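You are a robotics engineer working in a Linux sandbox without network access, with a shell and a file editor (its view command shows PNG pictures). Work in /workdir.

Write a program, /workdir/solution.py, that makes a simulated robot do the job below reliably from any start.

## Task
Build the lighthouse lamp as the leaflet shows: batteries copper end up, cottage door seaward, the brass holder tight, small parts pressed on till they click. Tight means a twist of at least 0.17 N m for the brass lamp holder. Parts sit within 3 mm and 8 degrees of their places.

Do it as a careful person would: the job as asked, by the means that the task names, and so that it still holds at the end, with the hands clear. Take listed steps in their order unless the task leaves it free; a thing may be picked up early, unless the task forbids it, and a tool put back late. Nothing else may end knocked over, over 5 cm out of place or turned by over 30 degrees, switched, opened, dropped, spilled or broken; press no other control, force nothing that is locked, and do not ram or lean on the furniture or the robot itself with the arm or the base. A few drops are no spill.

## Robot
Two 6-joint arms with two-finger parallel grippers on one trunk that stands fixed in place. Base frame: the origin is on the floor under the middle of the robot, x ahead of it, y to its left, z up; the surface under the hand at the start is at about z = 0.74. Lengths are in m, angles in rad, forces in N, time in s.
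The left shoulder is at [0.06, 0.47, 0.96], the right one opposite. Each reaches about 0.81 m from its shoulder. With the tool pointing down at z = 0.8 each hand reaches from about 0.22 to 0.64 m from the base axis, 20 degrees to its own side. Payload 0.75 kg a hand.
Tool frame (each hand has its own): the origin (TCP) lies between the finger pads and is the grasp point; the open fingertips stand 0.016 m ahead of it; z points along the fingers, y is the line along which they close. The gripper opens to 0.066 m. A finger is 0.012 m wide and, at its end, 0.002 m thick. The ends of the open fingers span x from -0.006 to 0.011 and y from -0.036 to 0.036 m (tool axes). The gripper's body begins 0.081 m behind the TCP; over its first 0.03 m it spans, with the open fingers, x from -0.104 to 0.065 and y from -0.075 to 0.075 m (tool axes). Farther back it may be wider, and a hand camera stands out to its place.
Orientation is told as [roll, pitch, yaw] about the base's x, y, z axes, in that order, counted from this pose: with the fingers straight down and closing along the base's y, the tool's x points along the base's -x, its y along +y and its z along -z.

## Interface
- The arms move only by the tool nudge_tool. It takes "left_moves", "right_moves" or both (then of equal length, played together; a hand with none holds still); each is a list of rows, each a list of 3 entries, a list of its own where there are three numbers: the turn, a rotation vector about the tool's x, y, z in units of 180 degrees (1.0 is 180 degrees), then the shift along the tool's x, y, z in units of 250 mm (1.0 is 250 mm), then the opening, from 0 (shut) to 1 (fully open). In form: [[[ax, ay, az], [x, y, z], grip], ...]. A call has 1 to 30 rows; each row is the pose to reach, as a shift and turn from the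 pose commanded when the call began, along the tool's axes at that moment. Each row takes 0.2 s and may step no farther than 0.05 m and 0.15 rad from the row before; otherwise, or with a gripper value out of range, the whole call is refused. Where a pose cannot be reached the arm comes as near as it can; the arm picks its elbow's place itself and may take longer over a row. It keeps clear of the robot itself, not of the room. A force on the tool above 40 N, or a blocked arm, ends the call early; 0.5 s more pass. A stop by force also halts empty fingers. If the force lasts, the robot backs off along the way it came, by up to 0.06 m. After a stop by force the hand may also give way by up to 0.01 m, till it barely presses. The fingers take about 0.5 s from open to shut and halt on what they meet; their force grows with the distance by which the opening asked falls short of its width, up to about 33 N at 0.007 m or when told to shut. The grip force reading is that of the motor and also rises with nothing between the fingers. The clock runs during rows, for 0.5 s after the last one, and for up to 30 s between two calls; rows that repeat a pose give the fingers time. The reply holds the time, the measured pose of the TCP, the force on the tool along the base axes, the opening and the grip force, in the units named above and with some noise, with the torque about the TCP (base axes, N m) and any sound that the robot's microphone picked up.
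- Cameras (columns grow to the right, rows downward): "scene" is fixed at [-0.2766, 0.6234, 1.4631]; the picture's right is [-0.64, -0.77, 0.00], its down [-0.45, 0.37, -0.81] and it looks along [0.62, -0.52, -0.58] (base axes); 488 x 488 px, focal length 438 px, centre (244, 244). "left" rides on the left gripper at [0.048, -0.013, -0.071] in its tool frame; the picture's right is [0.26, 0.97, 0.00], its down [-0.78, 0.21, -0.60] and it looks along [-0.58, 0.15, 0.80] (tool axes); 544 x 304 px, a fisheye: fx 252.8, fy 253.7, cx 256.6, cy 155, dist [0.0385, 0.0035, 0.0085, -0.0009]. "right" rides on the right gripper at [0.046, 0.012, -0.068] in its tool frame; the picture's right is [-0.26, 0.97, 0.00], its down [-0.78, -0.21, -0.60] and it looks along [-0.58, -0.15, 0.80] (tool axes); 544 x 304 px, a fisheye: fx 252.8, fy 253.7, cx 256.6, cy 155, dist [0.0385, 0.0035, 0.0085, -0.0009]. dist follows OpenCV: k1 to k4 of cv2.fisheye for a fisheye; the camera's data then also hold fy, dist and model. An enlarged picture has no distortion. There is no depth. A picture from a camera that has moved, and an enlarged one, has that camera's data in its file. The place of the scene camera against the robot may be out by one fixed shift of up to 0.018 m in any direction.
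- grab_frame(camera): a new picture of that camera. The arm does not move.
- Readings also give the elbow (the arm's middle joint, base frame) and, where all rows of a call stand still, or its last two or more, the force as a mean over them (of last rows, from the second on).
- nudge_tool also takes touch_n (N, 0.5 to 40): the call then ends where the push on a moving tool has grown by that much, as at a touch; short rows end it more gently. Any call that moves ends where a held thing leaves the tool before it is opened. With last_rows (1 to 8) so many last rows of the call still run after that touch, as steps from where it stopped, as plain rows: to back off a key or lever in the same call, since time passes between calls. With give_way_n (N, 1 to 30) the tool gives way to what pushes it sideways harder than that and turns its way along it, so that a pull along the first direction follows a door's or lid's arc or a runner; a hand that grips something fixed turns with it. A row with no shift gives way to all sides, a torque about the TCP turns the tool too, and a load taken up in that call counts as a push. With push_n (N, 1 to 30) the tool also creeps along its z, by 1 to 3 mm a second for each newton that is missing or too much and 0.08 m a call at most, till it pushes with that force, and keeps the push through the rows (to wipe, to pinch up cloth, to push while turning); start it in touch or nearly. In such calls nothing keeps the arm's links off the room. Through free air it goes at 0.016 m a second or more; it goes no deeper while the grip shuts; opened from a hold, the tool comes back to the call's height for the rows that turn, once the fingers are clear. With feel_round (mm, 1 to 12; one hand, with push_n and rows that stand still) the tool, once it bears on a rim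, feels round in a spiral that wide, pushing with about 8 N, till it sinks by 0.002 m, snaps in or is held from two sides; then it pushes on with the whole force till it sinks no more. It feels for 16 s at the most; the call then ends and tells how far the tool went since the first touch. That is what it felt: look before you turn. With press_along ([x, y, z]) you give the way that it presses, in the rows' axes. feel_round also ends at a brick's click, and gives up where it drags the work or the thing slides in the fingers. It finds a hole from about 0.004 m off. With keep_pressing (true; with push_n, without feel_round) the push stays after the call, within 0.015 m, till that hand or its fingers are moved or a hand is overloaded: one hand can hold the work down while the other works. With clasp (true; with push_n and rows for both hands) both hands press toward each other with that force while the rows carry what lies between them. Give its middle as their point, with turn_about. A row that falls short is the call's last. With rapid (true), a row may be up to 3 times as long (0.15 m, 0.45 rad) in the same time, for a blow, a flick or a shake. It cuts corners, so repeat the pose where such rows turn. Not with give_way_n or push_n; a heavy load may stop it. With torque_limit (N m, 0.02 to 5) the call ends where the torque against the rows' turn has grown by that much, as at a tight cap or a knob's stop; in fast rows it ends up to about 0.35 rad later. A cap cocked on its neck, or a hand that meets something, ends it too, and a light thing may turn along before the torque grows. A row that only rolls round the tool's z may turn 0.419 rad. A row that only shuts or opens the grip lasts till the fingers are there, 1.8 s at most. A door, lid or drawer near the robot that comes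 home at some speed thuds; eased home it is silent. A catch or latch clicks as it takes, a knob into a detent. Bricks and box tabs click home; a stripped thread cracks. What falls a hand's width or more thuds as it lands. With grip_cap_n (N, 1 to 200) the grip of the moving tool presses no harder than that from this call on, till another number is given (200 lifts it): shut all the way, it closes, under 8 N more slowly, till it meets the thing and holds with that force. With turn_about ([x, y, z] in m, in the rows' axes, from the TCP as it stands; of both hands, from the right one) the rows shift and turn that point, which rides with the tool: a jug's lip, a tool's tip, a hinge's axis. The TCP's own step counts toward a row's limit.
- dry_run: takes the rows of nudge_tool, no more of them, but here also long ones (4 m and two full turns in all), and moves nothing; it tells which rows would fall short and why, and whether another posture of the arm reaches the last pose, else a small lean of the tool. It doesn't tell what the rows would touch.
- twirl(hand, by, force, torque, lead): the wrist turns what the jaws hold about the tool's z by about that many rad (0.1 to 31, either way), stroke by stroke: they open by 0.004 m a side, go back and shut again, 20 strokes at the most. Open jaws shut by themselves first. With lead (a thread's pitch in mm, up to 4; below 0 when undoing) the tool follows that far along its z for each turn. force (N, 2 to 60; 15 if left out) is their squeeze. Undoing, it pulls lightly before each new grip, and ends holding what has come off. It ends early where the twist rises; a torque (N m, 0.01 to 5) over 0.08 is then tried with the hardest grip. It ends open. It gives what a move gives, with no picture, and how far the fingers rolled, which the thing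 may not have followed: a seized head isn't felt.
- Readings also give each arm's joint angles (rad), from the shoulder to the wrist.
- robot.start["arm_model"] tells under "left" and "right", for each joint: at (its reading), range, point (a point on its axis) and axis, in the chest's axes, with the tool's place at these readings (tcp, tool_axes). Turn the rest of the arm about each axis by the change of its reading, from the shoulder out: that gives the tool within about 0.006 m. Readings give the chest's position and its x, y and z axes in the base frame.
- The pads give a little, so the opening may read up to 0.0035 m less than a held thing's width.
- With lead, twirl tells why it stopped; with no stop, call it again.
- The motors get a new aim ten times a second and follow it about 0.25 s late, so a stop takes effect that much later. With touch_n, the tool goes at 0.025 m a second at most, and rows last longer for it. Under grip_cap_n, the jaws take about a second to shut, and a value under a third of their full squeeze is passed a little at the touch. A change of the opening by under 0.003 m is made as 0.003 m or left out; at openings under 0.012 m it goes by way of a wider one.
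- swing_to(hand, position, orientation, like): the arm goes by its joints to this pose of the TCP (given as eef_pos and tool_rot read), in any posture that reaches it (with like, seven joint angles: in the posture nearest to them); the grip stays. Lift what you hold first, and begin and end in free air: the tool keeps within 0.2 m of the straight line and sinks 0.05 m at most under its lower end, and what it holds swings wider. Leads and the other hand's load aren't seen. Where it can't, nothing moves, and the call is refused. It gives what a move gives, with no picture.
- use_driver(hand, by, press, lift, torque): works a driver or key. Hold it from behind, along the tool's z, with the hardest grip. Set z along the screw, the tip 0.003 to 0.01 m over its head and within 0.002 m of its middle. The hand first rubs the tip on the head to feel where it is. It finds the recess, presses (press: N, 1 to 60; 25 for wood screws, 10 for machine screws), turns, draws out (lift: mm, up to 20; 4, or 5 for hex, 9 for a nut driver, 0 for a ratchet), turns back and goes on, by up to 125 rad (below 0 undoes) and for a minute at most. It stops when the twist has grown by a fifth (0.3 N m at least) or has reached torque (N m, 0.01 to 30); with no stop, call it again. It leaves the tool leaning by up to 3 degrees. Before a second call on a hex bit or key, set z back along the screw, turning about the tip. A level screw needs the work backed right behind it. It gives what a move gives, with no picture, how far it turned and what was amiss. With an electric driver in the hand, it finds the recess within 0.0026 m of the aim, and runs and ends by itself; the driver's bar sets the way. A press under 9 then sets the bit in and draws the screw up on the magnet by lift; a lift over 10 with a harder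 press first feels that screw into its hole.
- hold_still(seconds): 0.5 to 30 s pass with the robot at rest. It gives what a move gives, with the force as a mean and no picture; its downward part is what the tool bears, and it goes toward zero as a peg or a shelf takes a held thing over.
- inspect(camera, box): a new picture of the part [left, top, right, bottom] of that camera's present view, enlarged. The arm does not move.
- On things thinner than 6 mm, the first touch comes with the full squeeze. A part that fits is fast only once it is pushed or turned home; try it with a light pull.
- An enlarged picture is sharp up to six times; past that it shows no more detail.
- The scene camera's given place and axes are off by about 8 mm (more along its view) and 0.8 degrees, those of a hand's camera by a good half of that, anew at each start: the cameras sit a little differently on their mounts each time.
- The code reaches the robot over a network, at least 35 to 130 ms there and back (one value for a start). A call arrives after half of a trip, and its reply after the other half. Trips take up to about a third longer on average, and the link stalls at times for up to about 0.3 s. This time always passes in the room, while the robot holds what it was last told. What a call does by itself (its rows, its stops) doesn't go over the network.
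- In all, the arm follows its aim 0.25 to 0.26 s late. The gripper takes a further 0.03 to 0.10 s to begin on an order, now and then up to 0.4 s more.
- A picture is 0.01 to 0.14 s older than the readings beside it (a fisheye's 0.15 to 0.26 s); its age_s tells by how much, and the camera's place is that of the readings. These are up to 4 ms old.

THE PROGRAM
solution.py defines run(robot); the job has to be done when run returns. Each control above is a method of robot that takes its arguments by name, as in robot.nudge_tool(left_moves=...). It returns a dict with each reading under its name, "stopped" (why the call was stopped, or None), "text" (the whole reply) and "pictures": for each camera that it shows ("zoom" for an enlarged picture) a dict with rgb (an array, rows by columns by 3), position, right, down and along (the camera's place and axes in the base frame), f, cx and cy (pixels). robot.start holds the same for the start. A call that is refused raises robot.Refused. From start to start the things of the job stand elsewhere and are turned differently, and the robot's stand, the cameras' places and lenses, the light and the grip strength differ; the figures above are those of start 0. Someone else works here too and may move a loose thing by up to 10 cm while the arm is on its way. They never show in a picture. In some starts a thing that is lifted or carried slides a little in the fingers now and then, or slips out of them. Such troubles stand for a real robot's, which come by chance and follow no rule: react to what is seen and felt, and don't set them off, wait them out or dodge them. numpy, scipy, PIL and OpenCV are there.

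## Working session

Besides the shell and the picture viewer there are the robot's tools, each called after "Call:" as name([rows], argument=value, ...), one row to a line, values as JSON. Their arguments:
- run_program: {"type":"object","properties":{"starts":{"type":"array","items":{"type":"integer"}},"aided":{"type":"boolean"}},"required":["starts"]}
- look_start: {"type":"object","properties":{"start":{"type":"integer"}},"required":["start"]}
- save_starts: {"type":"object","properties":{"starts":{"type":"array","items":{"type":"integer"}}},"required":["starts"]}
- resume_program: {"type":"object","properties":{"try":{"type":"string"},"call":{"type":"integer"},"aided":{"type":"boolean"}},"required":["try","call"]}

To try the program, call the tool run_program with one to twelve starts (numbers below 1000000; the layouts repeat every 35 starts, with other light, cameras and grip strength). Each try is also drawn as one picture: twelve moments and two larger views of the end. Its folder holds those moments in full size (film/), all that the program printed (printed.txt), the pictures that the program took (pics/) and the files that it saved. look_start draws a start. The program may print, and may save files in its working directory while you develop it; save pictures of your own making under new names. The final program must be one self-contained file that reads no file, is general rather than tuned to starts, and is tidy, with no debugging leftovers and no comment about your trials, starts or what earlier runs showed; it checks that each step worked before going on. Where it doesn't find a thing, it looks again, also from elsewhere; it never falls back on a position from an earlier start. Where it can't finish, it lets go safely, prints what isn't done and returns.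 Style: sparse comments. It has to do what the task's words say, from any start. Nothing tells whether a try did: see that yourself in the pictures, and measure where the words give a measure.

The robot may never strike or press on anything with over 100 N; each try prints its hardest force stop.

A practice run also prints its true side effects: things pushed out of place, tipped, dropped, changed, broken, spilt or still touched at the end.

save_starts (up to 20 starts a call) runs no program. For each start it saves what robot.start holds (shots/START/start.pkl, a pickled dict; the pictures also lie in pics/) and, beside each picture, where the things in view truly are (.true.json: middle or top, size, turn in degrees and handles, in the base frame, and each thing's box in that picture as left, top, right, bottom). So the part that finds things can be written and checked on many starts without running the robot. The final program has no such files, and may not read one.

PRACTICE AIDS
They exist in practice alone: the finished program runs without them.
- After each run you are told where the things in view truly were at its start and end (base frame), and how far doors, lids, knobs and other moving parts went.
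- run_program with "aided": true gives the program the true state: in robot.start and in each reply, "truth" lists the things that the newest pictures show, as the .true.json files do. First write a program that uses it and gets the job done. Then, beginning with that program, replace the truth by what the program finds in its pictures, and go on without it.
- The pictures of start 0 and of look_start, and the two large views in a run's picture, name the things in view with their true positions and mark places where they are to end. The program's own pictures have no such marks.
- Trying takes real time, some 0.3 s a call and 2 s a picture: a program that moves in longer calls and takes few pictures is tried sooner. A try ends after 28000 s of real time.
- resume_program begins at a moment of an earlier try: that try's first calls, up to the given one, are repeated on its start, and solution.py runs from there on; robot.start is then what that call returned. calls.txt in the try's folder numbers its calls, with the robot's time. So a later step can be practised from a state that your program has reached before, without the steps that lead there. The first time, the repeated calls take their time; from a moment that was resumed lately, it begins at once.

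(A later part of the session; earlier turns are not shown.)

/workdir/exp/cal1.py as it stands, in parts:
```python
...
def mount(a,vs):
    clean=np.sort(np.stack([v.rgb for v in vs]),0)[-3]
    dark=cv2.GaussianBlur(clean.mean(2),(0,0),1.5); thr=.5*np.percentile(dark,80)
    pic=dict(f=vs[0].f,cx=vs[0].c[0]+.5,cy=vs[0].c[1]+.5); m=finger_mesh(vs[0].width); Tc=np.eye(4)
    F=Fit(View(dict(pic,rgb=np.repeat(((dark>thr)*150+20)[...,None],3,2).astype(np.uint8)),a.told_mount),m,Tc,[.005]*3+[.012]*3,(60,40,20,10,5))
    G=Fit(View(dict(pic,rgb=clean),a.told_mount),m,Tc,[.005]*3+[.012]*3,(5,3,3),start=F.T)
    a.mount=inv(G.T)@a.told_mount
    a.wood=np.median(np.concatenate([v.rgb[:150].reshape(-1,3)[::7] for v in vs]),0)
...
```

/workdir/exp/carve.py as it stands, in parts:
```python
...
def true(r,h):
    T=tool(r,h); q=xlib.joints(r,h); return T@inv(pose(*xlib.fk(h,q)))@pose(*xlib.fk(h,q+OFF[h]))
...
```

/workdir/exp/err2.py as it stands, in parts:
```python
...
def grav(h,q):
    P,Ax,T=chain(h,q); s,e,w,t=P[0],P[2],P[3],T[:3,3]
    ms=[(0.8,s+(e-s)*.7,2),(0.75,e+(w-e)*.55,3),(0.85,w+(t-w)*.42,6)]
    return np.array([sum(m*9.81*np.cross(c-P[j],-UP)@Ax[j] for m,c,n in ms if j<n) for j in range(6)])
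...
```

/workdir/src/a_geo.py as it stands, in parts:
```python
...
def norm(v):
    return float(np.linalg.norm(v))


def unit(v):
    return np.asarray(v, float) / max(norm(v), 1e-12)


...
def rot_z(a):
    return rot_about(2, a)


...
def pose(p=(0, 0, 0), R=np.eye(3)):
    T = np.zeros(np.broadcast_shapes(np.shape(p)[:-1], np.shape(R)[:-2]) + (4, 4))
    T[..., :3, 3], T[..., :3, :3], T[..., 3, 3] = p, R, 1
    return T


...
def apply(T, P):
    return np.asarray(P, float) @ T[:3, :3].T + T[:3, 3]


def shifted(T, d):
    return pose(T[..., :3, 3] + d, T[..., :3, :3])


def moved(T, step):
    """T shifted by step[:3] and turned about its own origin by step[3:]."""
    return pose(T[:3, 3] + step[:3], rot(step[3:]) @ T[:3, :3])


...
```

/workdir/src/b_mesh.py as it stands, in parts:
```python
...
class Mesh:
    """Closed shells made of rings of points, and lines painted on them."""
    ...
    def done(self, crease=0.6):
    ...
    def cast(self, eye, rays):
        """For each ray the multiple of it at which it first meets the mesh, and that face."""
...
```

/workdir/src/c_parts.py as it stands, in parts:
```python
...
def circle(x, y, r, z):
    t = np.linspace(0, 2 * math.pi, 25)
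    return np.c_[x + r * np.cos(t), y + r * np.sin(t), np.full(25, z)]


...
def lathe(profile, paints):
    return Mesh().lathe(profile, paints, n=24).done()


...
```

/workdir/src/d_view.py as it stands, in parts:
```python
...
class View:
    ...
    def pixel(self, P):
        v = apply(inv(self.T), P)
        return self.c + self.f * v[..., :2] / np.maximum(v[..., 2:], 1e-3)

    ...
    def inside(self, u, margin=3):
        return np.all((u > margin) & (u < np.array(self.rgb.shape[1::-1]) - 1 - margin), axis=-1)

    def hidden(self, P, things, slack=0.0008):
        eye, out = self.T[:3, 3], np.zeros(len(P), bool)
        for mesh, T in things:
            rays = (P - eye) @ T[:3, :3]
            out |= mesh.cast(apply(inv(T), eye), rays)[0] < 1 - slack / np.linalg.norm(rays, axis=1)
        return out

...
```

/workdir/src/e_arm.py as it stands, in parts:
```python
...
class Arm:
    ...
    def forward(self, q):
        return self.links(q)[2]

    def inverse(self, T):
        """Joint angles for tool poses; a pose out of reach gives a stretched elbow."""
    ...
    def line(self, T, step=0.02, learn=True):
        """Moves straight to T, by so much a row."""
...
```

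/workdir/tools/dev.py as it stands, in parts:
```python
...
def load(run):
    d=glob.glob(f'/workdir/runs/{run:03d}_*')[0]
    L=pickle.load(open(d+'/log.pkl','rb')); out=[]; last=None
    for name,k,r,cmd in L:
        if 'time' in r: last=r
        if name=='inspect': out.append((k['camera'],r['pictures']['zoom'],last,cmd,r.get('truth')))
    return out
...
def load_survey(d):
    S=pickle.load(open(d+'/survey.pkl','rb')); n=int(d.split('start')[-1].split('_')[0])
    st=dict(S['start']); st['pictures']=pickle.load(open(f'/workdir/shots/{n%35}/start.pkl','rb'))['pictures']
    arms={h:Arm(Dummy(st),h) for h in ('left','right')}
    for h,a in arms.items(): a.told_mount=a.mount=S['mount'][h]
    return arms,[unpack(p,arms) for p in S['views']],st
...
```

```bash
cd /workdir; cat > exp/cal2.py <<'E'
from cal1 import *
import json
NAMES={'night light battery':'battery','lighthouse gallery':'gallery','lantern glass':'glass','lantern dome':'dome','toy cottage':'cottage','cottage roof':'roof','brass lamp holder':'holder'}
def truth(s):
    out={}
    for f in glob.glob(f'/workdir/shots/{s}/pics/*.true.json'):
        for t in json.load(open(f))['things']:
            n=f"ring {round(t['size'][0]*1e3)}" if t['name']=='tower ring' else NAMES.get(t['name'])
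            if n: out[tuple(t['centre'])]=(n,pose([*t['centre'][:2],TABLE],rot_z(math.radians(t['yaw']))))
    return list(out.values())
if __name__=='__main__':
  OUT={}
  for s in range(1,9):
    arms,V,st=load_survey(f'/workdir/runs/011_start{s}'); cal,B=pickle.load(open(f'/workdir/runs/011_start{s}/cal.pkl','rb')); obs=[];bobs=[]
    for a in arms.values(): mount(a,[v for v in V if v.arm is a and v.tag=='survey'])
    fm={h:a.mount for h,a in arms.items()}
    for h,a in arms.items(): a.offsets,a.mount,a.wood=cal[h]
    for i,v in enumerate(V):
        if v.tag=='finger': continue
        v.arm.aim(v); F=Fit(v,BASE,B,[.01]*3+[.03]*3,(10,6,3,3))
        if F.score>.8 and F.count>200: bobs.append((v.arm.hand,v.read,inv(v.T)@F.T,F.info,v.T[:3,:3],v.tag))
        for n,T in truth(s):
            m=MESHES[n]; c=apply(T,m.middle)
            if not v.inside(v.pixel(c),25) or v.hidden(c[None],v.blockers)[0]: continue
            F=max((Fit(v,m,shifted(T,[dx,0,0]),[.01,.01,.001,.002,.002,.02],(10,6,4,3)) for dx in (0.002,.009,.016)),key=lambda F:F.score)
            if F.score>.75: obs.append((v.arm.hand,v.read,unit(apply(inv(v.T)@F.T,m.middle)),c,n,i,F.T))
    OUT[s]=(obs,bobs,fm,B); print(s,len(obs),len(bobs),np.median([o[6][:2,3]-o[3][:2] for o in obs],0))
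  pickle.dump(OUT,open('/workdir/exp/cal2.pkl','wb'))
E
cd exp; time python3 cal2.py
cat > cal3.py <<'E'
from cal1 import *
from err2 import grav
OUT=pickle.load(open('cal2.pkl','rb')); arms,_,_=load_survey('/workdir/runs/011_start1')
def solve(s,terms,truth=True):
    obs,bobs,fm,B=OUT[s]; n=sum(t[1] for t in terms)
    D={}
    for h in arms:
        O=[o for o in obs if o[0]==h]; Bo=[o for o in bobs if o[0]==h]
        q=np.array([o[1] for o in O+Bo]); D[h]=(q,np.array([grav(h,a) for a in q]),np.array([o[2] for o in O]),np.array([o[3] for o in O]),np.array([o[2] for o in Bo]))
    def res(x):
        Bx=pose([x[0],x[1],TABLE+x[3]],rot_z(x[2])); out=[x[3:4]/.0005]; k=4; res.a=[];res.b=[];res.p={}
        for h,a in arms.items():
            q,g,ray,P,rel=D[h]; par={}
            for name,m,sd in terms: par[name]=x[k:k+m]; out.append(x[k:k+m]/sd); k+=m
            qq=q+par['off']
            if 'sag' in par: qq=qq+par['sag']*g
            if 'gain' in par: qq=qq+par['gain']*(q-q.mean(0))
            C=a.forward(qq)
            if 'base' in par: C=moved(pose(a.shoulder),par['base'])@inv(pose(a.shoulder))@C
            C=C@moved(fm[h],par['cam']); m=len(P)
            d=np.einsum('nij,nj->ni',C[:m,:3,:3],ray); e=np.cross(P-C[:m,:3,3],d); res.a.append(e)
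            if truth: out.append(e.ravel()/.0007)
            W=C[m:]@rel; b=np.c_[W[:,:3,3]-Bx[:3,3],Rotation.from_matrix(W[:,:3,:3]@Bx[:3,:3].T).as_rotvec()]; res.b.append(b); out.append((b/([.0007]*3+[.003]*3)).ravel()); res.p[h]=par
        return np.concatenate(out)
    r=least_squares(res,np.r_[B[:2,3],0,0,np.zeros(2*n)],loss='soft_l1',f_scale=2); res(r.x)
    return r.x[:4],np.median(np.linalg.norm(np.vstack(res.a),axis=1))*1e3,np.vstack(res.b).std(0)*1e3,res.p
if __name__=='__main__':
  o=('off',6,.05); c=('cam',6,np.array([.0004]*3+[.003]*3)); c2=('cam',6,np.array([.004]*3+[.01]*3))
  for terms in ([o,c],[o,c2],[o,c,('sag',6,.02)],[o,c,('gain',6,.02)],[o,c,('base',6,np.array([.005]*3+[.01]*3))]):
    print([t[0] for t in terms])
    for s in (1,2,3,4,6):
        x,a,b,p=solve(s,terms); print(s,x.round(4),round(a,2),b.round(1),*[(p[h][terms[-1][0]]*1e3).round(1) for h in p])
E
time python3 cal3.py
```

```text
1 62 12 [-0.0009  0.0039]
2 78 14 [-0.0044  0.0002]
3 48 17 [-0.0063 -0.0005]
4 54 12 [-0.0058  0.0035]
5 82 14 [-0.0005  0.0058]
6 59 13 [-0.0058 -0.0019]
7 78 17 [0.0016 0.0015]
8 77 17 [ 0.0103 -0.0048]
['off', 'cam']
1 [ 0.4093  0.152  -0.0021  0.0003] 2.97 [ 3.   3.6  1.1  4.4 16.5  7.2] [ 1.2 -0.4 -0.2  4.9 -1.5  0.2] [-0.3 -0.2  1.7  2.3 -4.3  0.4]
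2 [ 0.4584 -0.05   -0.0003  0.0001] 3.56 [3.  3.2 0.7 3.9 3.9 9.1] [ 0.8  0.  -1.5  0.3 -2.1 -0.4] [ 0.6 -0.2 -0.2 -6.4 -7.6  1.2]
3 [ 0.5086  0.0001 -0.0012 -0.0014] 2.0 [2.4 2.4 1.2 4.5 4.1 5. ] [ 0.2  0.2 -0.8  0.8 -7.2 -0.6] [-0.3 -0.  -0.4  2.3 -6.5 -0.2]
4 [ 0.4076  0.1009 -0.0004 -0.0003] 3.89 [1.9 3.  0.8 2.8 5.8 8.9] [-0.3 -0.2 -0.8  1.8 -4.3  0.7] [-0.3  0.5 -0.2 -1.9 -7.  -1.1]
6 [ 0.4093  0.0999  0.0041 -0.0007] 2.54 [2.4 3.1 1.4 5.2 3.5 5.7] [ 0.8 -0.1 -0.5  7.4 -2.5 -0.2] [ 1.6 -0.1 -0.6 -2.7 -7.8  0.8]
['off', 'cam']
1 [ 0.4093  0.152  -0.0038 -0.0001] 2.68 [ 3.   3.2  1.   4.4 16.8  7.9] [ 2.5 -0.6 -1.3  4.2 -4.4 -0.9] [-2.4 -0.7 13.3  2.4 -4.3  1.7]
2 [ 0.4581 -0.0499 -0.0006  0.0002] 3.71 [3.1 3.3 0.7 4.  4.1 8.3] [ 1.2 -0.1 -7.1 -0.6 -1.8  1.2] [ 1.4 -0.8 -3.4 -7.5 -9.1  3.4]
3 [ 0.5084  0.0002 -0.002  -0.0013] 1.66 [2.6 2.4 1.1 4.5 4.  4.7] [ 0.6  0.8 -5.9  0.9 -7.2  0.7] [-0.4  0.2 -3.1  2.8 -6.2  0.2]
4 [ 0.4075  0.1014 -0.0012 -0.0001] 3.88 [2.2 3.  0.8 2.9 5.5 8.4] [ -0.9  -0.3 -13.9   0.   -1.9   0.1] [-0.3  1.3 -1.9 -0.7 -6.5  1.4]
6 [ 0.4091  0.0999  0.0041 -0.0006] 2.36 [2.9 3.2 1.4 4.9 4.2 5.6] [ 1.3  0.  -4.5  7.4 -3.3 -1.6] [  4.   -0.9  -8.9  -3.8 -10.7   1.1]
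['off', 'cam', 'sag']
1 [ 0.4095  0.1517 -0.0019 -0.0002] 2.91 [ 2.5  2.9  1.4  5.1 15.8  7. ] [  0.    0.3  23.9 -36.   28.4   0. ] [ -0.    3.6  10.9  83.6 -66.8   0. ]
2 [ 0.4591 -0.0501 -0.0036 -0.0003] 2.27 [2.3 2.6 0.9 3.6 2.9 6.4] [ -0.    2.4  10.9 130.9 -57.2  -0. ] [-0.   1.4 -6.  70.  20.9  0. ]
3 [ 0.5088  0.0003 -0.0024 -0.001 ] 1.59 [2.3 2.4 1.1 4.9 4.  4.6] [ -0.    0.8 -12.2  46.4  12.2  -0. ] [-0.  -1.  -2.1 37.7 19.8  0. ]
4 [ 0.408   0.1016 -0.0008 -0.    ] 3.47 [2.2 2.8 0.9 3.5 6.3 8.1] [-0.   1.9 -3.5 91.8 -8.7  0. ] [-0.  -0.4 -7.4 76.8 -2.8  0. ]
6 [ 0.4091  0.1003  0.0026 -0.0002] 2.07 [3.3 2.8 1.5 5.2 5.7 5.5] [ -0.    1.5   9.3  26.3 -10.4  -0. ] [ -0.   -0.  -35.7  95.   90.6   0. ]
['off', 'cam', 'gain']
1 [ 0.4091  0.1514 -0.0021 -0.0002] 1.76 [ 2.4  2.8  1.2  4.  16.1  6. ] [12.2  7.5  1.2 -4.  -6.2 -2.7] [ -7.8 -14.3 -14.8 -75.5  41.   -4.2]
2 [ 0.4584 -0.0499 -0.0015  0.    ] 2.53 [2.4 2.5 0.5 3.2 4.  5.1] [ -4.1  -3.3 -11.3 -79.6  25.2  -7.1] [ -5.3  -1.7 -10.8 -51.8  -8.3  -6.1]
3 [ 0.5083  0.0003 -0.0029 -0.0007] 1.52 [2.1 2.4 1.3 5.1 4.  3.7] [  2.6  -3.5  -5.7 -31.9   3.3  -4. ] [ -2.6 -11.8  -7.1 -22.5 -11.4  -2.1]
4 [ 0.4073  0.1014 -0.0019 -0.0002] 2.86 [2.3 2.5 0.7 3.2 5.7 5.5] [ -2.8   7.1  -4.1 -55.7 -13.1 -10.2] [-13.4 -15.9 -11.6 -62.4  13.7  -7.3]
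6 [ 0.4087  0.1001  0.0021 -0.0004] 1.89 [2.9 2.9 1.  4.4 4.2 3.8] [ -3.1  -3.6 -10.1 -16.3  -6.3  -3.9] [ -1.  -50.2 -33.1 -62.5 -16.   -4.2]
['off', 'cam', 'base']
1 [0.4095 0.1507 0.0001 0.0004] 2.77 [ 3.   3.4  0.9  3.8 16.6  7.3] [-10.6   3.3   1.7 -20.7  -7.4  -0.9] [  7.   -3.   -9.2  19.7 -13.3  -0.1]
2 [ 0.4585 -0.05   -0.003  -0.    ] 3.01 [2.8 2.9 0.8 3.1 2.9 6.2] [  2.3   8.7  16.6 -34.6 -16.    0.3] [  1.3  -4.6  -1.2  10.1 -10.5   0.3]
3 [ 0.5088  0.0002 -0.0007 -0.0011] 1.47 [2.5 2.4 0.8 5.  3.6 4.8] [ -4.1   1.9   7.9 -10.   -7.2   0.8] [ 2.8  0.5 -0.3  0.9  6.1 -0.4]
4 [ 0.4077  0.1015 -0.0008  0.0001] 3.33 [1.9 2.8 0.8 3.2 5.3 7.9] [  2.1   4.7  11.2 -14.5  -6.2  -1.1] [  5.5  -0.9  -4.7  11.7 -15.    0.5]
6 [ 0.4089  0.101  -0.0007 -0.0004] 2.21 [2.5 2.8 1.4 5.6 2.6 5.9] [  0.1   6.1   2.3 -21.4 -12.9  -0.7] [ -4.3   2.3 -17.4  18.7   2.    0.4]
real	0m33.847s
user	0m44.648s
sys	0m0.289s

real	0m9.226s
user	0m15.490s
sys	0m0.104s
```

```bash
cd /workdir/exp; cat > cal4.py <<'E'
from cal1 import *
from err2 import grav
OUT=pickle.load(open('cal2.pkl','rb')); arms,_,_=load_survey('/workdir/runs/011_start1')
for s in (2,4,7):
    obs,bobs,fm,B=OUT[s]; Bx=pose([round((B[0,3]-.0085)/.05)*.05+.0085,round(B[1,3]/.05)*.05,TABLE])
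    M=pickle.load(open(f'/workdir/runs/011_start{s}/survey.pkl','rb'))['moves']
    for h,a in arms.items():
        print(s,h)
        for o in bobs:
            if o[0]!=h: continue
            q=a.inverse(Bx@inv(o[2])@inv(fm[h])); w=min(M,key=lambda m:norm(m[2]-o[1])+(m[0]!=h))[3]
            print('  ',' '.join(f'{v:5.0f}' for v in (q-o[1])*1e3),'|',' '.join(f'{v:5.2f}' for v in o[1]),'|',' '.join(f'{v:5.2f}' for v in grav(h,o[1])[1:5]),'|',''.join('-0+'[int(v)+1] for v in w),o[5][0])
E
python3 cal4.py
```

```text
2 left
      24   -21    29   -25    20    48 | -1.12  0.34  1.30 -0.05  1.52 -0.85 |  7.03  3.69  0.03 -0.01 | -+--+- s
       9   -18    29   -33    16    39 | -0.95  0.54  0.99  0.04  1.59 -0.70 |  8.07  3.73 -0.03  0.02 | ++-+++ s
      22     3    -9   -28    36    49 | -1.10  0.90  0.44  0.05  1.49 -1.35 |  9.60  3.83 -0.03  0.21 | -+-+-- b
      16    -2     0   -30    27    36 | -0.97  0.68  0.92  0.01  1.34 -0.08 |  8.85  3.85 -0.00  0.14 | +-+--+ b
      22     6   -12   -38    35    50 | -0.82  0.74  0.76 -0.02  1.45  1.08 |  9.05  3.84  0.01  0.14 | ++--++ b
      20    15   -34   -39    54    54 | -1.04  0.77  0.68  0.06  1.18 -2.25 |  9.38  4.03 -0.04  0.34 | -+-+-- b
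2 right
       4   -11     9     6   -12   110 |  0.67  0.10  1.64 -0.00  1.40  0.42 |  5.56  3.66  0.00  0.00 | +-++++ s
       5    -2     2     1   -20   115 |  0.88 -0.13  1.93  0.04  1.38  0.61 |  4.02  3.60 -0.03 -0.02 | +-++-+ s
      -2   -36    58     5   -38   103 |  1.16  0.48  1.08  0.04  1.60  0.90 |  7.78  3.70 -0.03 -0.01 | ++-+++ s
       3   -31    54    10   -38   108 |  1.00  0.70  0.70 -0.04  1.72  0.73 |  8.75  3.68  0.03  0.02 | -+--+- s
     -10   -27    41     4   -27   101 |  0.93  0.52  1.07 -0.02  1.44  1.18 |  8.07  3.78  0.01  0.07 | ++---+ b
       3   -12    13    14   -13   115 |  0.76  0.45  1.24  0.00  1.45 -0.14 |  7.61  3.69 -0.00  0.00 | --+++- b
       1   -14    22    18   -12   118 |  0.59  0.41  1.28  0.01  1.36 -1.31 |  7.44  3.77 -0.01  0.07 | --++-- b
      -1   -17    28     5   -18    95 |  0.88  0.73  0.69 -0.03  1.52  2.08 |  8.98  3.81  0.02  0.14 | ++--++ b
4 left
     -10    55   -86    54    58    21 | -0.58  0.03  1.74  0.00  1.37 -0.33 |  5.07  3.64 -0.00  0.00 | --+-+- s
     -20    22   -30    61    15     3 | -0.78 -0.23  2.03 -0.03  1.38 -0.51 |  3.38  3.59  0.02 -0.03 | --+-+- s
     -15     1    -4    57    14     4 | -1.12  0.34  1.31 -0.04  1.51 -0.85 |  6.99  3.69  0.03 -0.01 | -+--+- s
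      -8     5   -12    58    20    12 | -1.07  0.43  1.23  0.02  1.38 -1.32 |  7.55  3.77 -0.02  0.07 | -+-+-- b
     -28    13   -17    61    13   -18 | -0.90  0.32  1.44 -0.00  1.38 -0.00 |  6.88  3.65  0.00  0.00 | +-+--+ b
     -28     2    -2    54     8   -12 | -0.71  0.25  1.51 -0.02  1.28  1.19 |  6.53  3.72  0.01  0.07 | +-+--+ b
     -19    10   -16    59    20    16 | -1.00  0.59  0.93  0.02  1.43 -2.20 |  8.43  3.85 -0.02  0.14 | -+-++- b
4 right
      -0    -3    -2   -19    23    42 |  1.16  0.49  1.07  0.04  1.60  0.90 |  7.81  3.70 -0.03 -0.01 | ++-+++ s
       1    -5     2   -22    17    36 |  1.18  0.79  0.61 -0.03  1.54  1.43 |  9.21  3.80  0.02  0.14 | ++---+ b
       7    12   -28   -14    27    48 |  1.05  0.80  0.62  0.00  1.71  0.16 |  9.14  3.68 -0.00  0.01 | -+-++- b
       8     8   -18   -10    24    51 |  0.89  0.60  0.97  0.01  1.47 -1.00 |  8.43  3.79 -0.01  0.07 | --++-- b
       3     7   -18   -17    30    27 |  1.11  0.71  0.74 -0.04  1.28  2.31 |  9.09  3.97  0.03  0.27 | ++---+ b
7 left
       9   -10     6   -23    -0    -4 | -0.50  0.20  1.52  0.11  1.23 -0.26 |  6.34  3.81 -0.07  0.13 | -+-++- s
       8    -5    -1   -19    -5    -4 | -0.59  0.01  1.76  0.00  1.37 -0.33 |  4.99  3.64 -0.00  0.00 | --+-+- s
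       5    -1    -3   -18    -4    -9 | -0.78 -0.22  2.02 -0.04  1.38 -0.52 |  3.42  3.59  0.02 -0.02 | --+-+- s
       5   -16    21   -19   -11    -8 | -1.12  0.34  1.31 -0.04  1.52 -0.85 |  7.01  3.69  0.03 -0.02 | -+--+- s
      -2   -16    25   -24   -11   -10 | -0.95  0.52  1.01  0.04  1.58 -0.69 |  8.00  3.74 -0.03  0.02 | ++-+++ s
       5   -16    24   -24   -10    -9 | -0.88  0.61  0.90  0.23  1.44 -0.63 |  8.51  3.84 -0.16  0.13 | ++-+-+ s
       2   -13    19   -17    -6   -11 | -0.93  0.55  1.04  0.02  1.45 -1.19 |  8.17  3.79 -0.01  0.07 | -+-+-- b
       9     7   -19   -30    13    -8 | -0.77  0.45  1.24 -0.00  1.45  0.13 |  7.61  3.69  0.00  0.00 | +-+--+ b
       1    -8     9   -26    -4   -13 | -0.59  0.40  1.28 -0.01  1.36  1.31 |  7.43  3.76  0.01  0.07 | +-+--+ b
       4   -30    54   -17   -25    -8 | -0.89  0.77  0.61  0.03  1.56 -2.08 |  9.13  3.78 -0.02  0.14 | -+-++- b
7 right
       9    -5    14   -34     3   -81 |  1.16  0.48  1.09  0.04  1.59  0.90 |  7.76  3.70 -0.03 -0.01 | ++-+++ s
      16    33   -55   -40    43   -76 |  0.99  0.69  0.73 -0.04  1.69  0.73 |  8.70  3.69  0.03  0.02 | -+--+- s
      13    51   -96   -35    66   -90 |  0.92  0.81  0.54 -0.24  1.61  0.63 |  9.23  3.75  0.16  0.13 | -+---- s
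      13     8    -7   -35    14   -81 |  1.10  0.86  0.51 -0.05  1.46  1.35 |  9.52  3.86  0.04  0.21 | ++---+ b
      12     7    -7   -31     5   -72 |  0.97  0.66  0.97 -0.01  1.31  0.07 |  8.75  3.85  0.00  0.14 | --++-- b
      12     3    -1   -32     4   -70 |  0.81  0.71  0.79  0.03  1.44 -1.09 |  8.97  3.85 -0.02  0.14 | -+-++- b
       7    14   -23   -28    27   -87 |  1.04  0.78  0.67 -0.06  1.19  2.25 |  9.40  4.02  0.04  0.34 | ++---+ b
```

```bash
cd /workdir/exp; cat > col1.py <<'E'
from cal1 import *
OUT=pickle.load(open('cal2.pkl','rb'))
def labels(v,m,T):
    u=v.pixel(apply(T,m.V)); a=np.clip(u.min(0).astype(int)-1,0,543); b=np.clip(u.max(0).astype(int)+2,1,544)
    G=np.stack(np.meshgrid(np.arange(a[0],b[0]),np.arange(a[1],b[1])),-1); rays=v.ray(G.reshape(-1,2))
    d,f=m.cast(apply(inv(T),v.T[:3,3]),rays@T[:3,:3]); ok=np.isfinite(d)&~v.hidden(v.T[:3,3]+rays,v.blockers)
    return G,np.where(ok,m.paint[f],'').reshape(G.shape[:2])
if __name__=='__main__':
  S={}; rng=np.random.default_rng(0)
  for s in range(1,9):
    arms,V,st=load_survey(f'/workdir/runs/011_start{s}'); cal,B=pickle.load(open(f'/workdir/runs/011_start{s}/cal.pkl','rb'))
    for h,a in arms.items(): a.offsets,a.mount,a.wood=cal[h]
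    print(s,[a.wood for a in arms.values()])
    for v in V: v.arm.aim(v); v.l=np.log(cv2.GaussianBlur(v.rgb,(0,0),.8).astype(np.float32)+8)-np.log(v.arm.wood+8)
    for h,read,ray,c,n,i,T in OUT[s][0]:
        G,L=labels(V[i],MESHES[n],T)
        for p in set(L.ravel())-{''}:
            g=G[cv2.erode((L==p).astype(np.uint8),np.ones((3,3)),borderValue=0)>0]
            if len(g): g=g[rng.integers(0,len(g),30)]; S.setdefault(p,[]).append(V[i].l[g[:,1],g[:,0]])
    for v in V:
        if v.tag=='survey': S.setdefault('table',[]).append(v.l[rng.integers(0,150,100),rng.integers(0,544,100)])
  im=np.full((800,1600,3),200,np.uint8)
  C=dict(table=(60,110,160),white=(255,255,255),red=(0,0,255),black=(0,0,0),navy=(160,0,0),copper=(0,100,255),brass=(0,200,200),slate=(120,120,90),steel=(255,0,255))
  for p in C:
    A=np.vstack(S[p]); u,w,m=A[:,0]-A[:,1],A[:,2]-A[:,1],A.mean(1); print(p,np.c_[u,w,m].mean(0),np.c_[u,w,m].std(0))
    for a,b,c in list(zip(u,w,m))[::max(1,len(u)//(6000 if p=='table' else 1500))]:
        cv2.circle(im,(int(300+a*300),int(500-b*300)),1,C[p],-1); cv2.circle(im,(int(1400+c*200),int(500-b*300)),1,C[p],-1)
  cv2.line(im,(0,500),(1600,500),(0,0,0)); cv2.line(im,(300,0),(300,800),(0,0,0)); cv2.line(im,(1400,0),(1400,800),(0,0,0))
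  cv2.imwrite('/workdir/v/g.png',im)
E
python3 col1.py
```

```text
1 [array([174., 135.,  82.]), array([135., 101.,  58.])]
2 [array([173., 133.,  87.]), array([179., 138.,  93.])]
3 [array([168., 125.,  77.]), array([168., 128.,  85.])]
4 [array([174., 135.,  84.]), array([180., 135.,  83.])]
5 [array([173., 138.,  93.]), array([166., 134.,  88.])]
6 [array([184., 143.,  93.]), array([189., 145.,  93.])]
7 [array([151., 120.,  76.]), array([160., 127.,  83.])]
8 [array([173., 132.,  84.]), array([169., 136.,  86.])]
table [ 0.0031  0.0088 -0.1159] [0.188  0.1832 0.3543]
white [-0.1707  0.3385  0.2705] [0.051  0.1061 0.3663]
red [ 1.0768 -0.0184 -0.8138] [0.2375 0.3535 0.3767]
black [-0.0701  0.1329 -1.4037] [0.1626 0.4126 0.3435]
navy [-0.4601  0.9386 -0.9449] [0.292  0.2731 0.249 ]
copper [ 0.3593 -0.8053 -0.7029] [0.099  0.4669 0.3221]
brass [ 0.1456 -1.0211 -0.6703] [0.2157 0.5233 0.4021]
slate [-0.2857  0.4704 -0.248 ] [0.0508 0.0635 0.2068]
steel [-0.1238  0.3318  0.1557] [0.0355 0.0449 0.1279]
```

View /workdir/v/g.png

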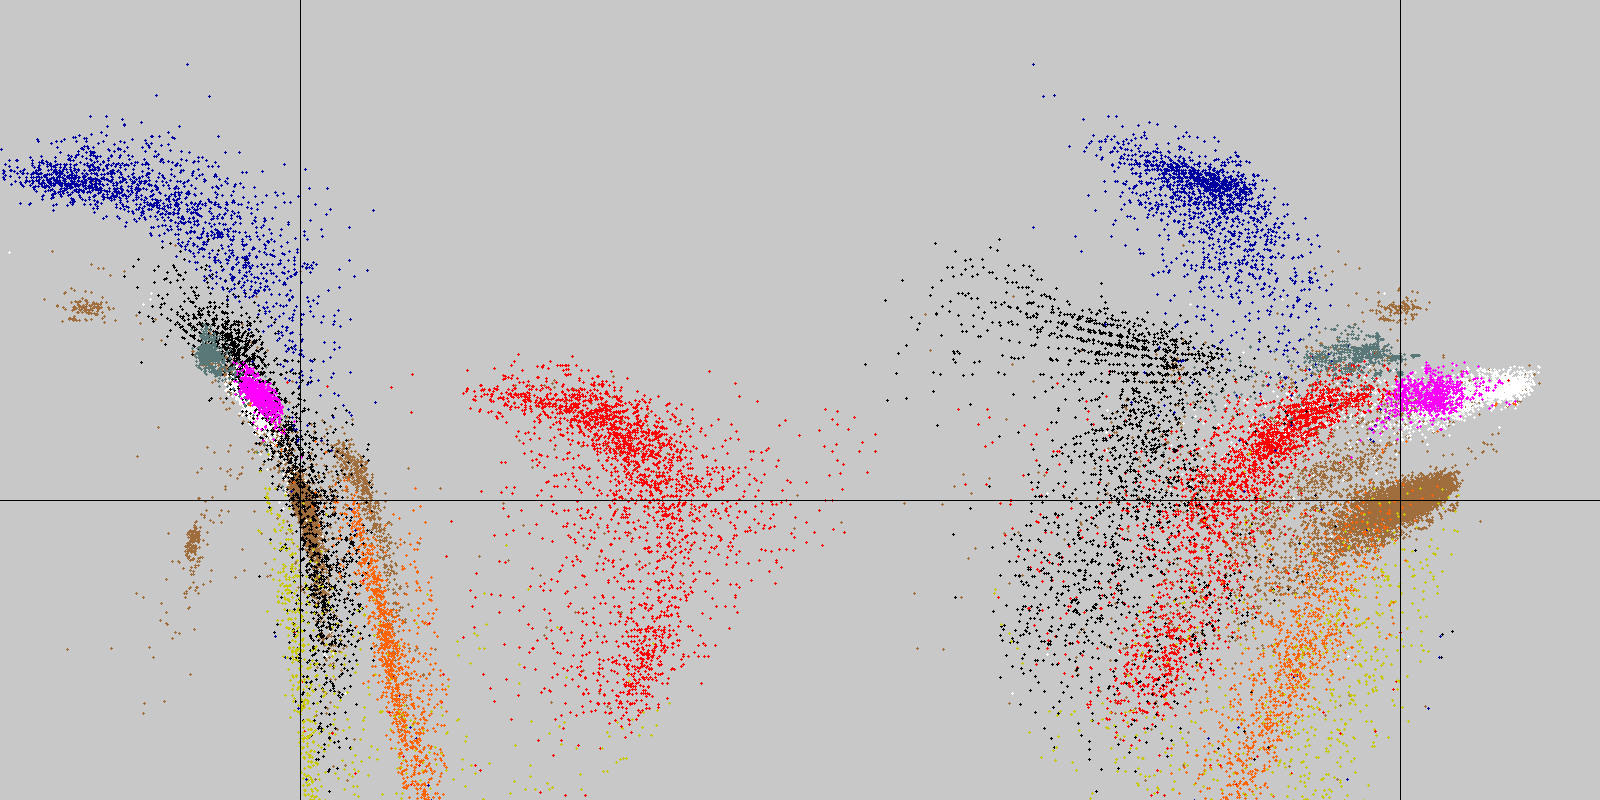

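```bash
cd /workdir; cat > exp/col2.py <<'E'
from col1 import *
def feats(rgb,wood):
    c=cv2.GaussianBlur(rgb,(0,0),.8).astype(np.float32)/wood.astype(np.float32); s=c.mean(2)+.25
    return np.dstack([(c[...,0]-c[...,1])/s,(c[...,2]-c[...,1])/s,np.log(s/1.25)])
S={}; rng=np.random.default_rng(0)
def add(v,m,T,k=30,ren={}):
    G,L=labels(v,m,T)
    for p in set(L.ravel())-{''}:
        g=G[cv2.erode((L==p).astype(np.uint8),np.ones((3,3)),borderValue=0)>0]
        if len(g): g=g[rng.integers(0,len(g),k)]; S.setdefault(ren.get(p,p),[]).append(v.l[g[:,1],g[:,0]])
for s in range(1,9):
    arms,V,st=load_survey(f'/workdir/runs/011_start{s}'); cal,B=pickle.load(open(f'/workdir/runs/011_start{s}/cal.pkl','rb'))
    for h,a in arms.items(): a.offsets,a.mount,a.wood=cal[h]
    for v in V: v.arm.aim(v); v.l=feats(v.rgb,v.arm.wood)
    for h,read,ray,c,n,i,T in OUT[s][0]:
        if n=='glass': add(V[i],Mesh().lathe([0,8,18,8,18,46,0,46],'glass').done(),T)
        else: add(V[i],MESHES[n],T)
    for v in V:
        if v.tag=='survey': S.setdefault('table',[]).append(v.l[rng.integers(0,150,100),rng.integers(0,544,100)])
        if v.tag=='base':
            T=Fit(v,BASE,B,[.01]*3+[.03]*3,(10,6,3)).T
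            for p,P in dict(land=[[0,0,22],[50,0,22],[0,-90,22]],sea=[[-55,-80,22],[-50,60,22],[-50,-20,22]],stone=[[8,46,32],[5,66,32]],black=[[10,-35,38]]).items():
                u=v.pixel(apply(T,np.array(P)*MM)); u=u[v.inside(u)&~v.hidden(apply(T,np.array(P)*MM),v.blockers)].astype(int); S.setdefault(p,[]).append(v.l[u[:,1],u[:,0]])
D=load(8); N=pickle.load(open('/workdir/runs/008_start1/names.pkl','rb'))
for d,n in zip(D,N):
    if n in('chimney','buoy','bulb'): l=feats(d[1]['rgb'],np.array([135.,101,58])); print(n,np.median(l[262:282,262:282].reshape(-1,3),0))
for p in S:
    A=np.vstack(S[p]); m=np.median(A,0); sd=np.diff(np.percentile(A,[8,92],axis=0),axis=0)[0]/2.8; print(p,len(A),m.round(2),sd.round(3))
A=np.vstack(S['table'])
for lo,hi in ((-.8,-.45),(-.45,-.25),(-.25,-.1),(-.1,.05),(.05,.3)):
    a=A[(A[:,2]>lo)&(A[:,2]<hi)&(abs(A[:,0])<.12)&(A[:,1]<.15)]; print(lo,len(a),a.mean(0),a.std(0))
E
cd exp; python3 col2.py
```

```text
bulb [-0.0965  0.0364  0.2656]
bulb [-0.1606  0.4536  0.5498]
bulb [-0.1365  0.4497  0.2657]
bulb [-0.0933 -0.003   0.3409]
chimney [ 0.3396 -0.3573 -0.1616]
chimney [ 0.3172 -0.2984 -0.1995]
chimney [ 0.4401 -0.6969 -0.5319]
chimney [ 0.3097 -0.2601 -0.056 ]
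buoy [ 0.0584 -0.9822 -0.3534]
buoy [ 0.0157 -0.5215 -0.0142]
buoy [ 0.0615 -1.003  -0.2915]
buoy [ 0.0252 -0.9129 -0.0923]
white 3720 [-0.13  0.37  0.36] [0.026 0.071 0.282]
black 964 [-0.07  0.29 -1.03] [0.078 0.172 0.206]
glass 1170 [-0.   -0.23 -0.44] [0.042 0.133 0.31 ]
brass 3210 [ 0.08 -0.63 -0.43] [0.131 0.225 0.269]
red 2640 [ 0.89 -0.   -0.53] [0.153 0.161 0.217]
copper 5100 [ 0.35 -0.45 -0.5 ] [0.097 0.177 0.179]
steel 4830 [-0.09  0.32  0.16] [0.025 0.049 0.105]
navy 5130 [-0.17  0.86 -0.58] [0.096 0.172 0.154]
slate 720 [-0.18  0.46 -0.13] [0.025 0.063 0.131]
table 14400 [ 0. -0. -0.] [0.09  0.112 0.25 ]
land 192 [-0.29 -0.12 -0.09] [0.011 0.034 0.073]
sea 188 [-0.39  0.7   0.15] [0.016 0.028 0.064]
stone 126 [-0.12  0.31  0.05] [0.007 0.021 0.053]
-0.8 388 [ 0.0535 -0.1793 -0.6004] [0.0356 0.153  0.1083]
-0.45 639 [ 0.0427 -0.0988 -0.3326] [0.0323 0.1042 0.0558]
-0.25 1588 [ 0.0266 -0.0545 -0.1628] [0.0217 0.0688 0.0421]
-0.1 3887 [ 0.0109 -0.016  -0.0132] [0.015  0.0413 0.0416]
0.05 4812 [-0.0054  0.0223  0.1211] [0.0109 0.0306 0.0471]
```

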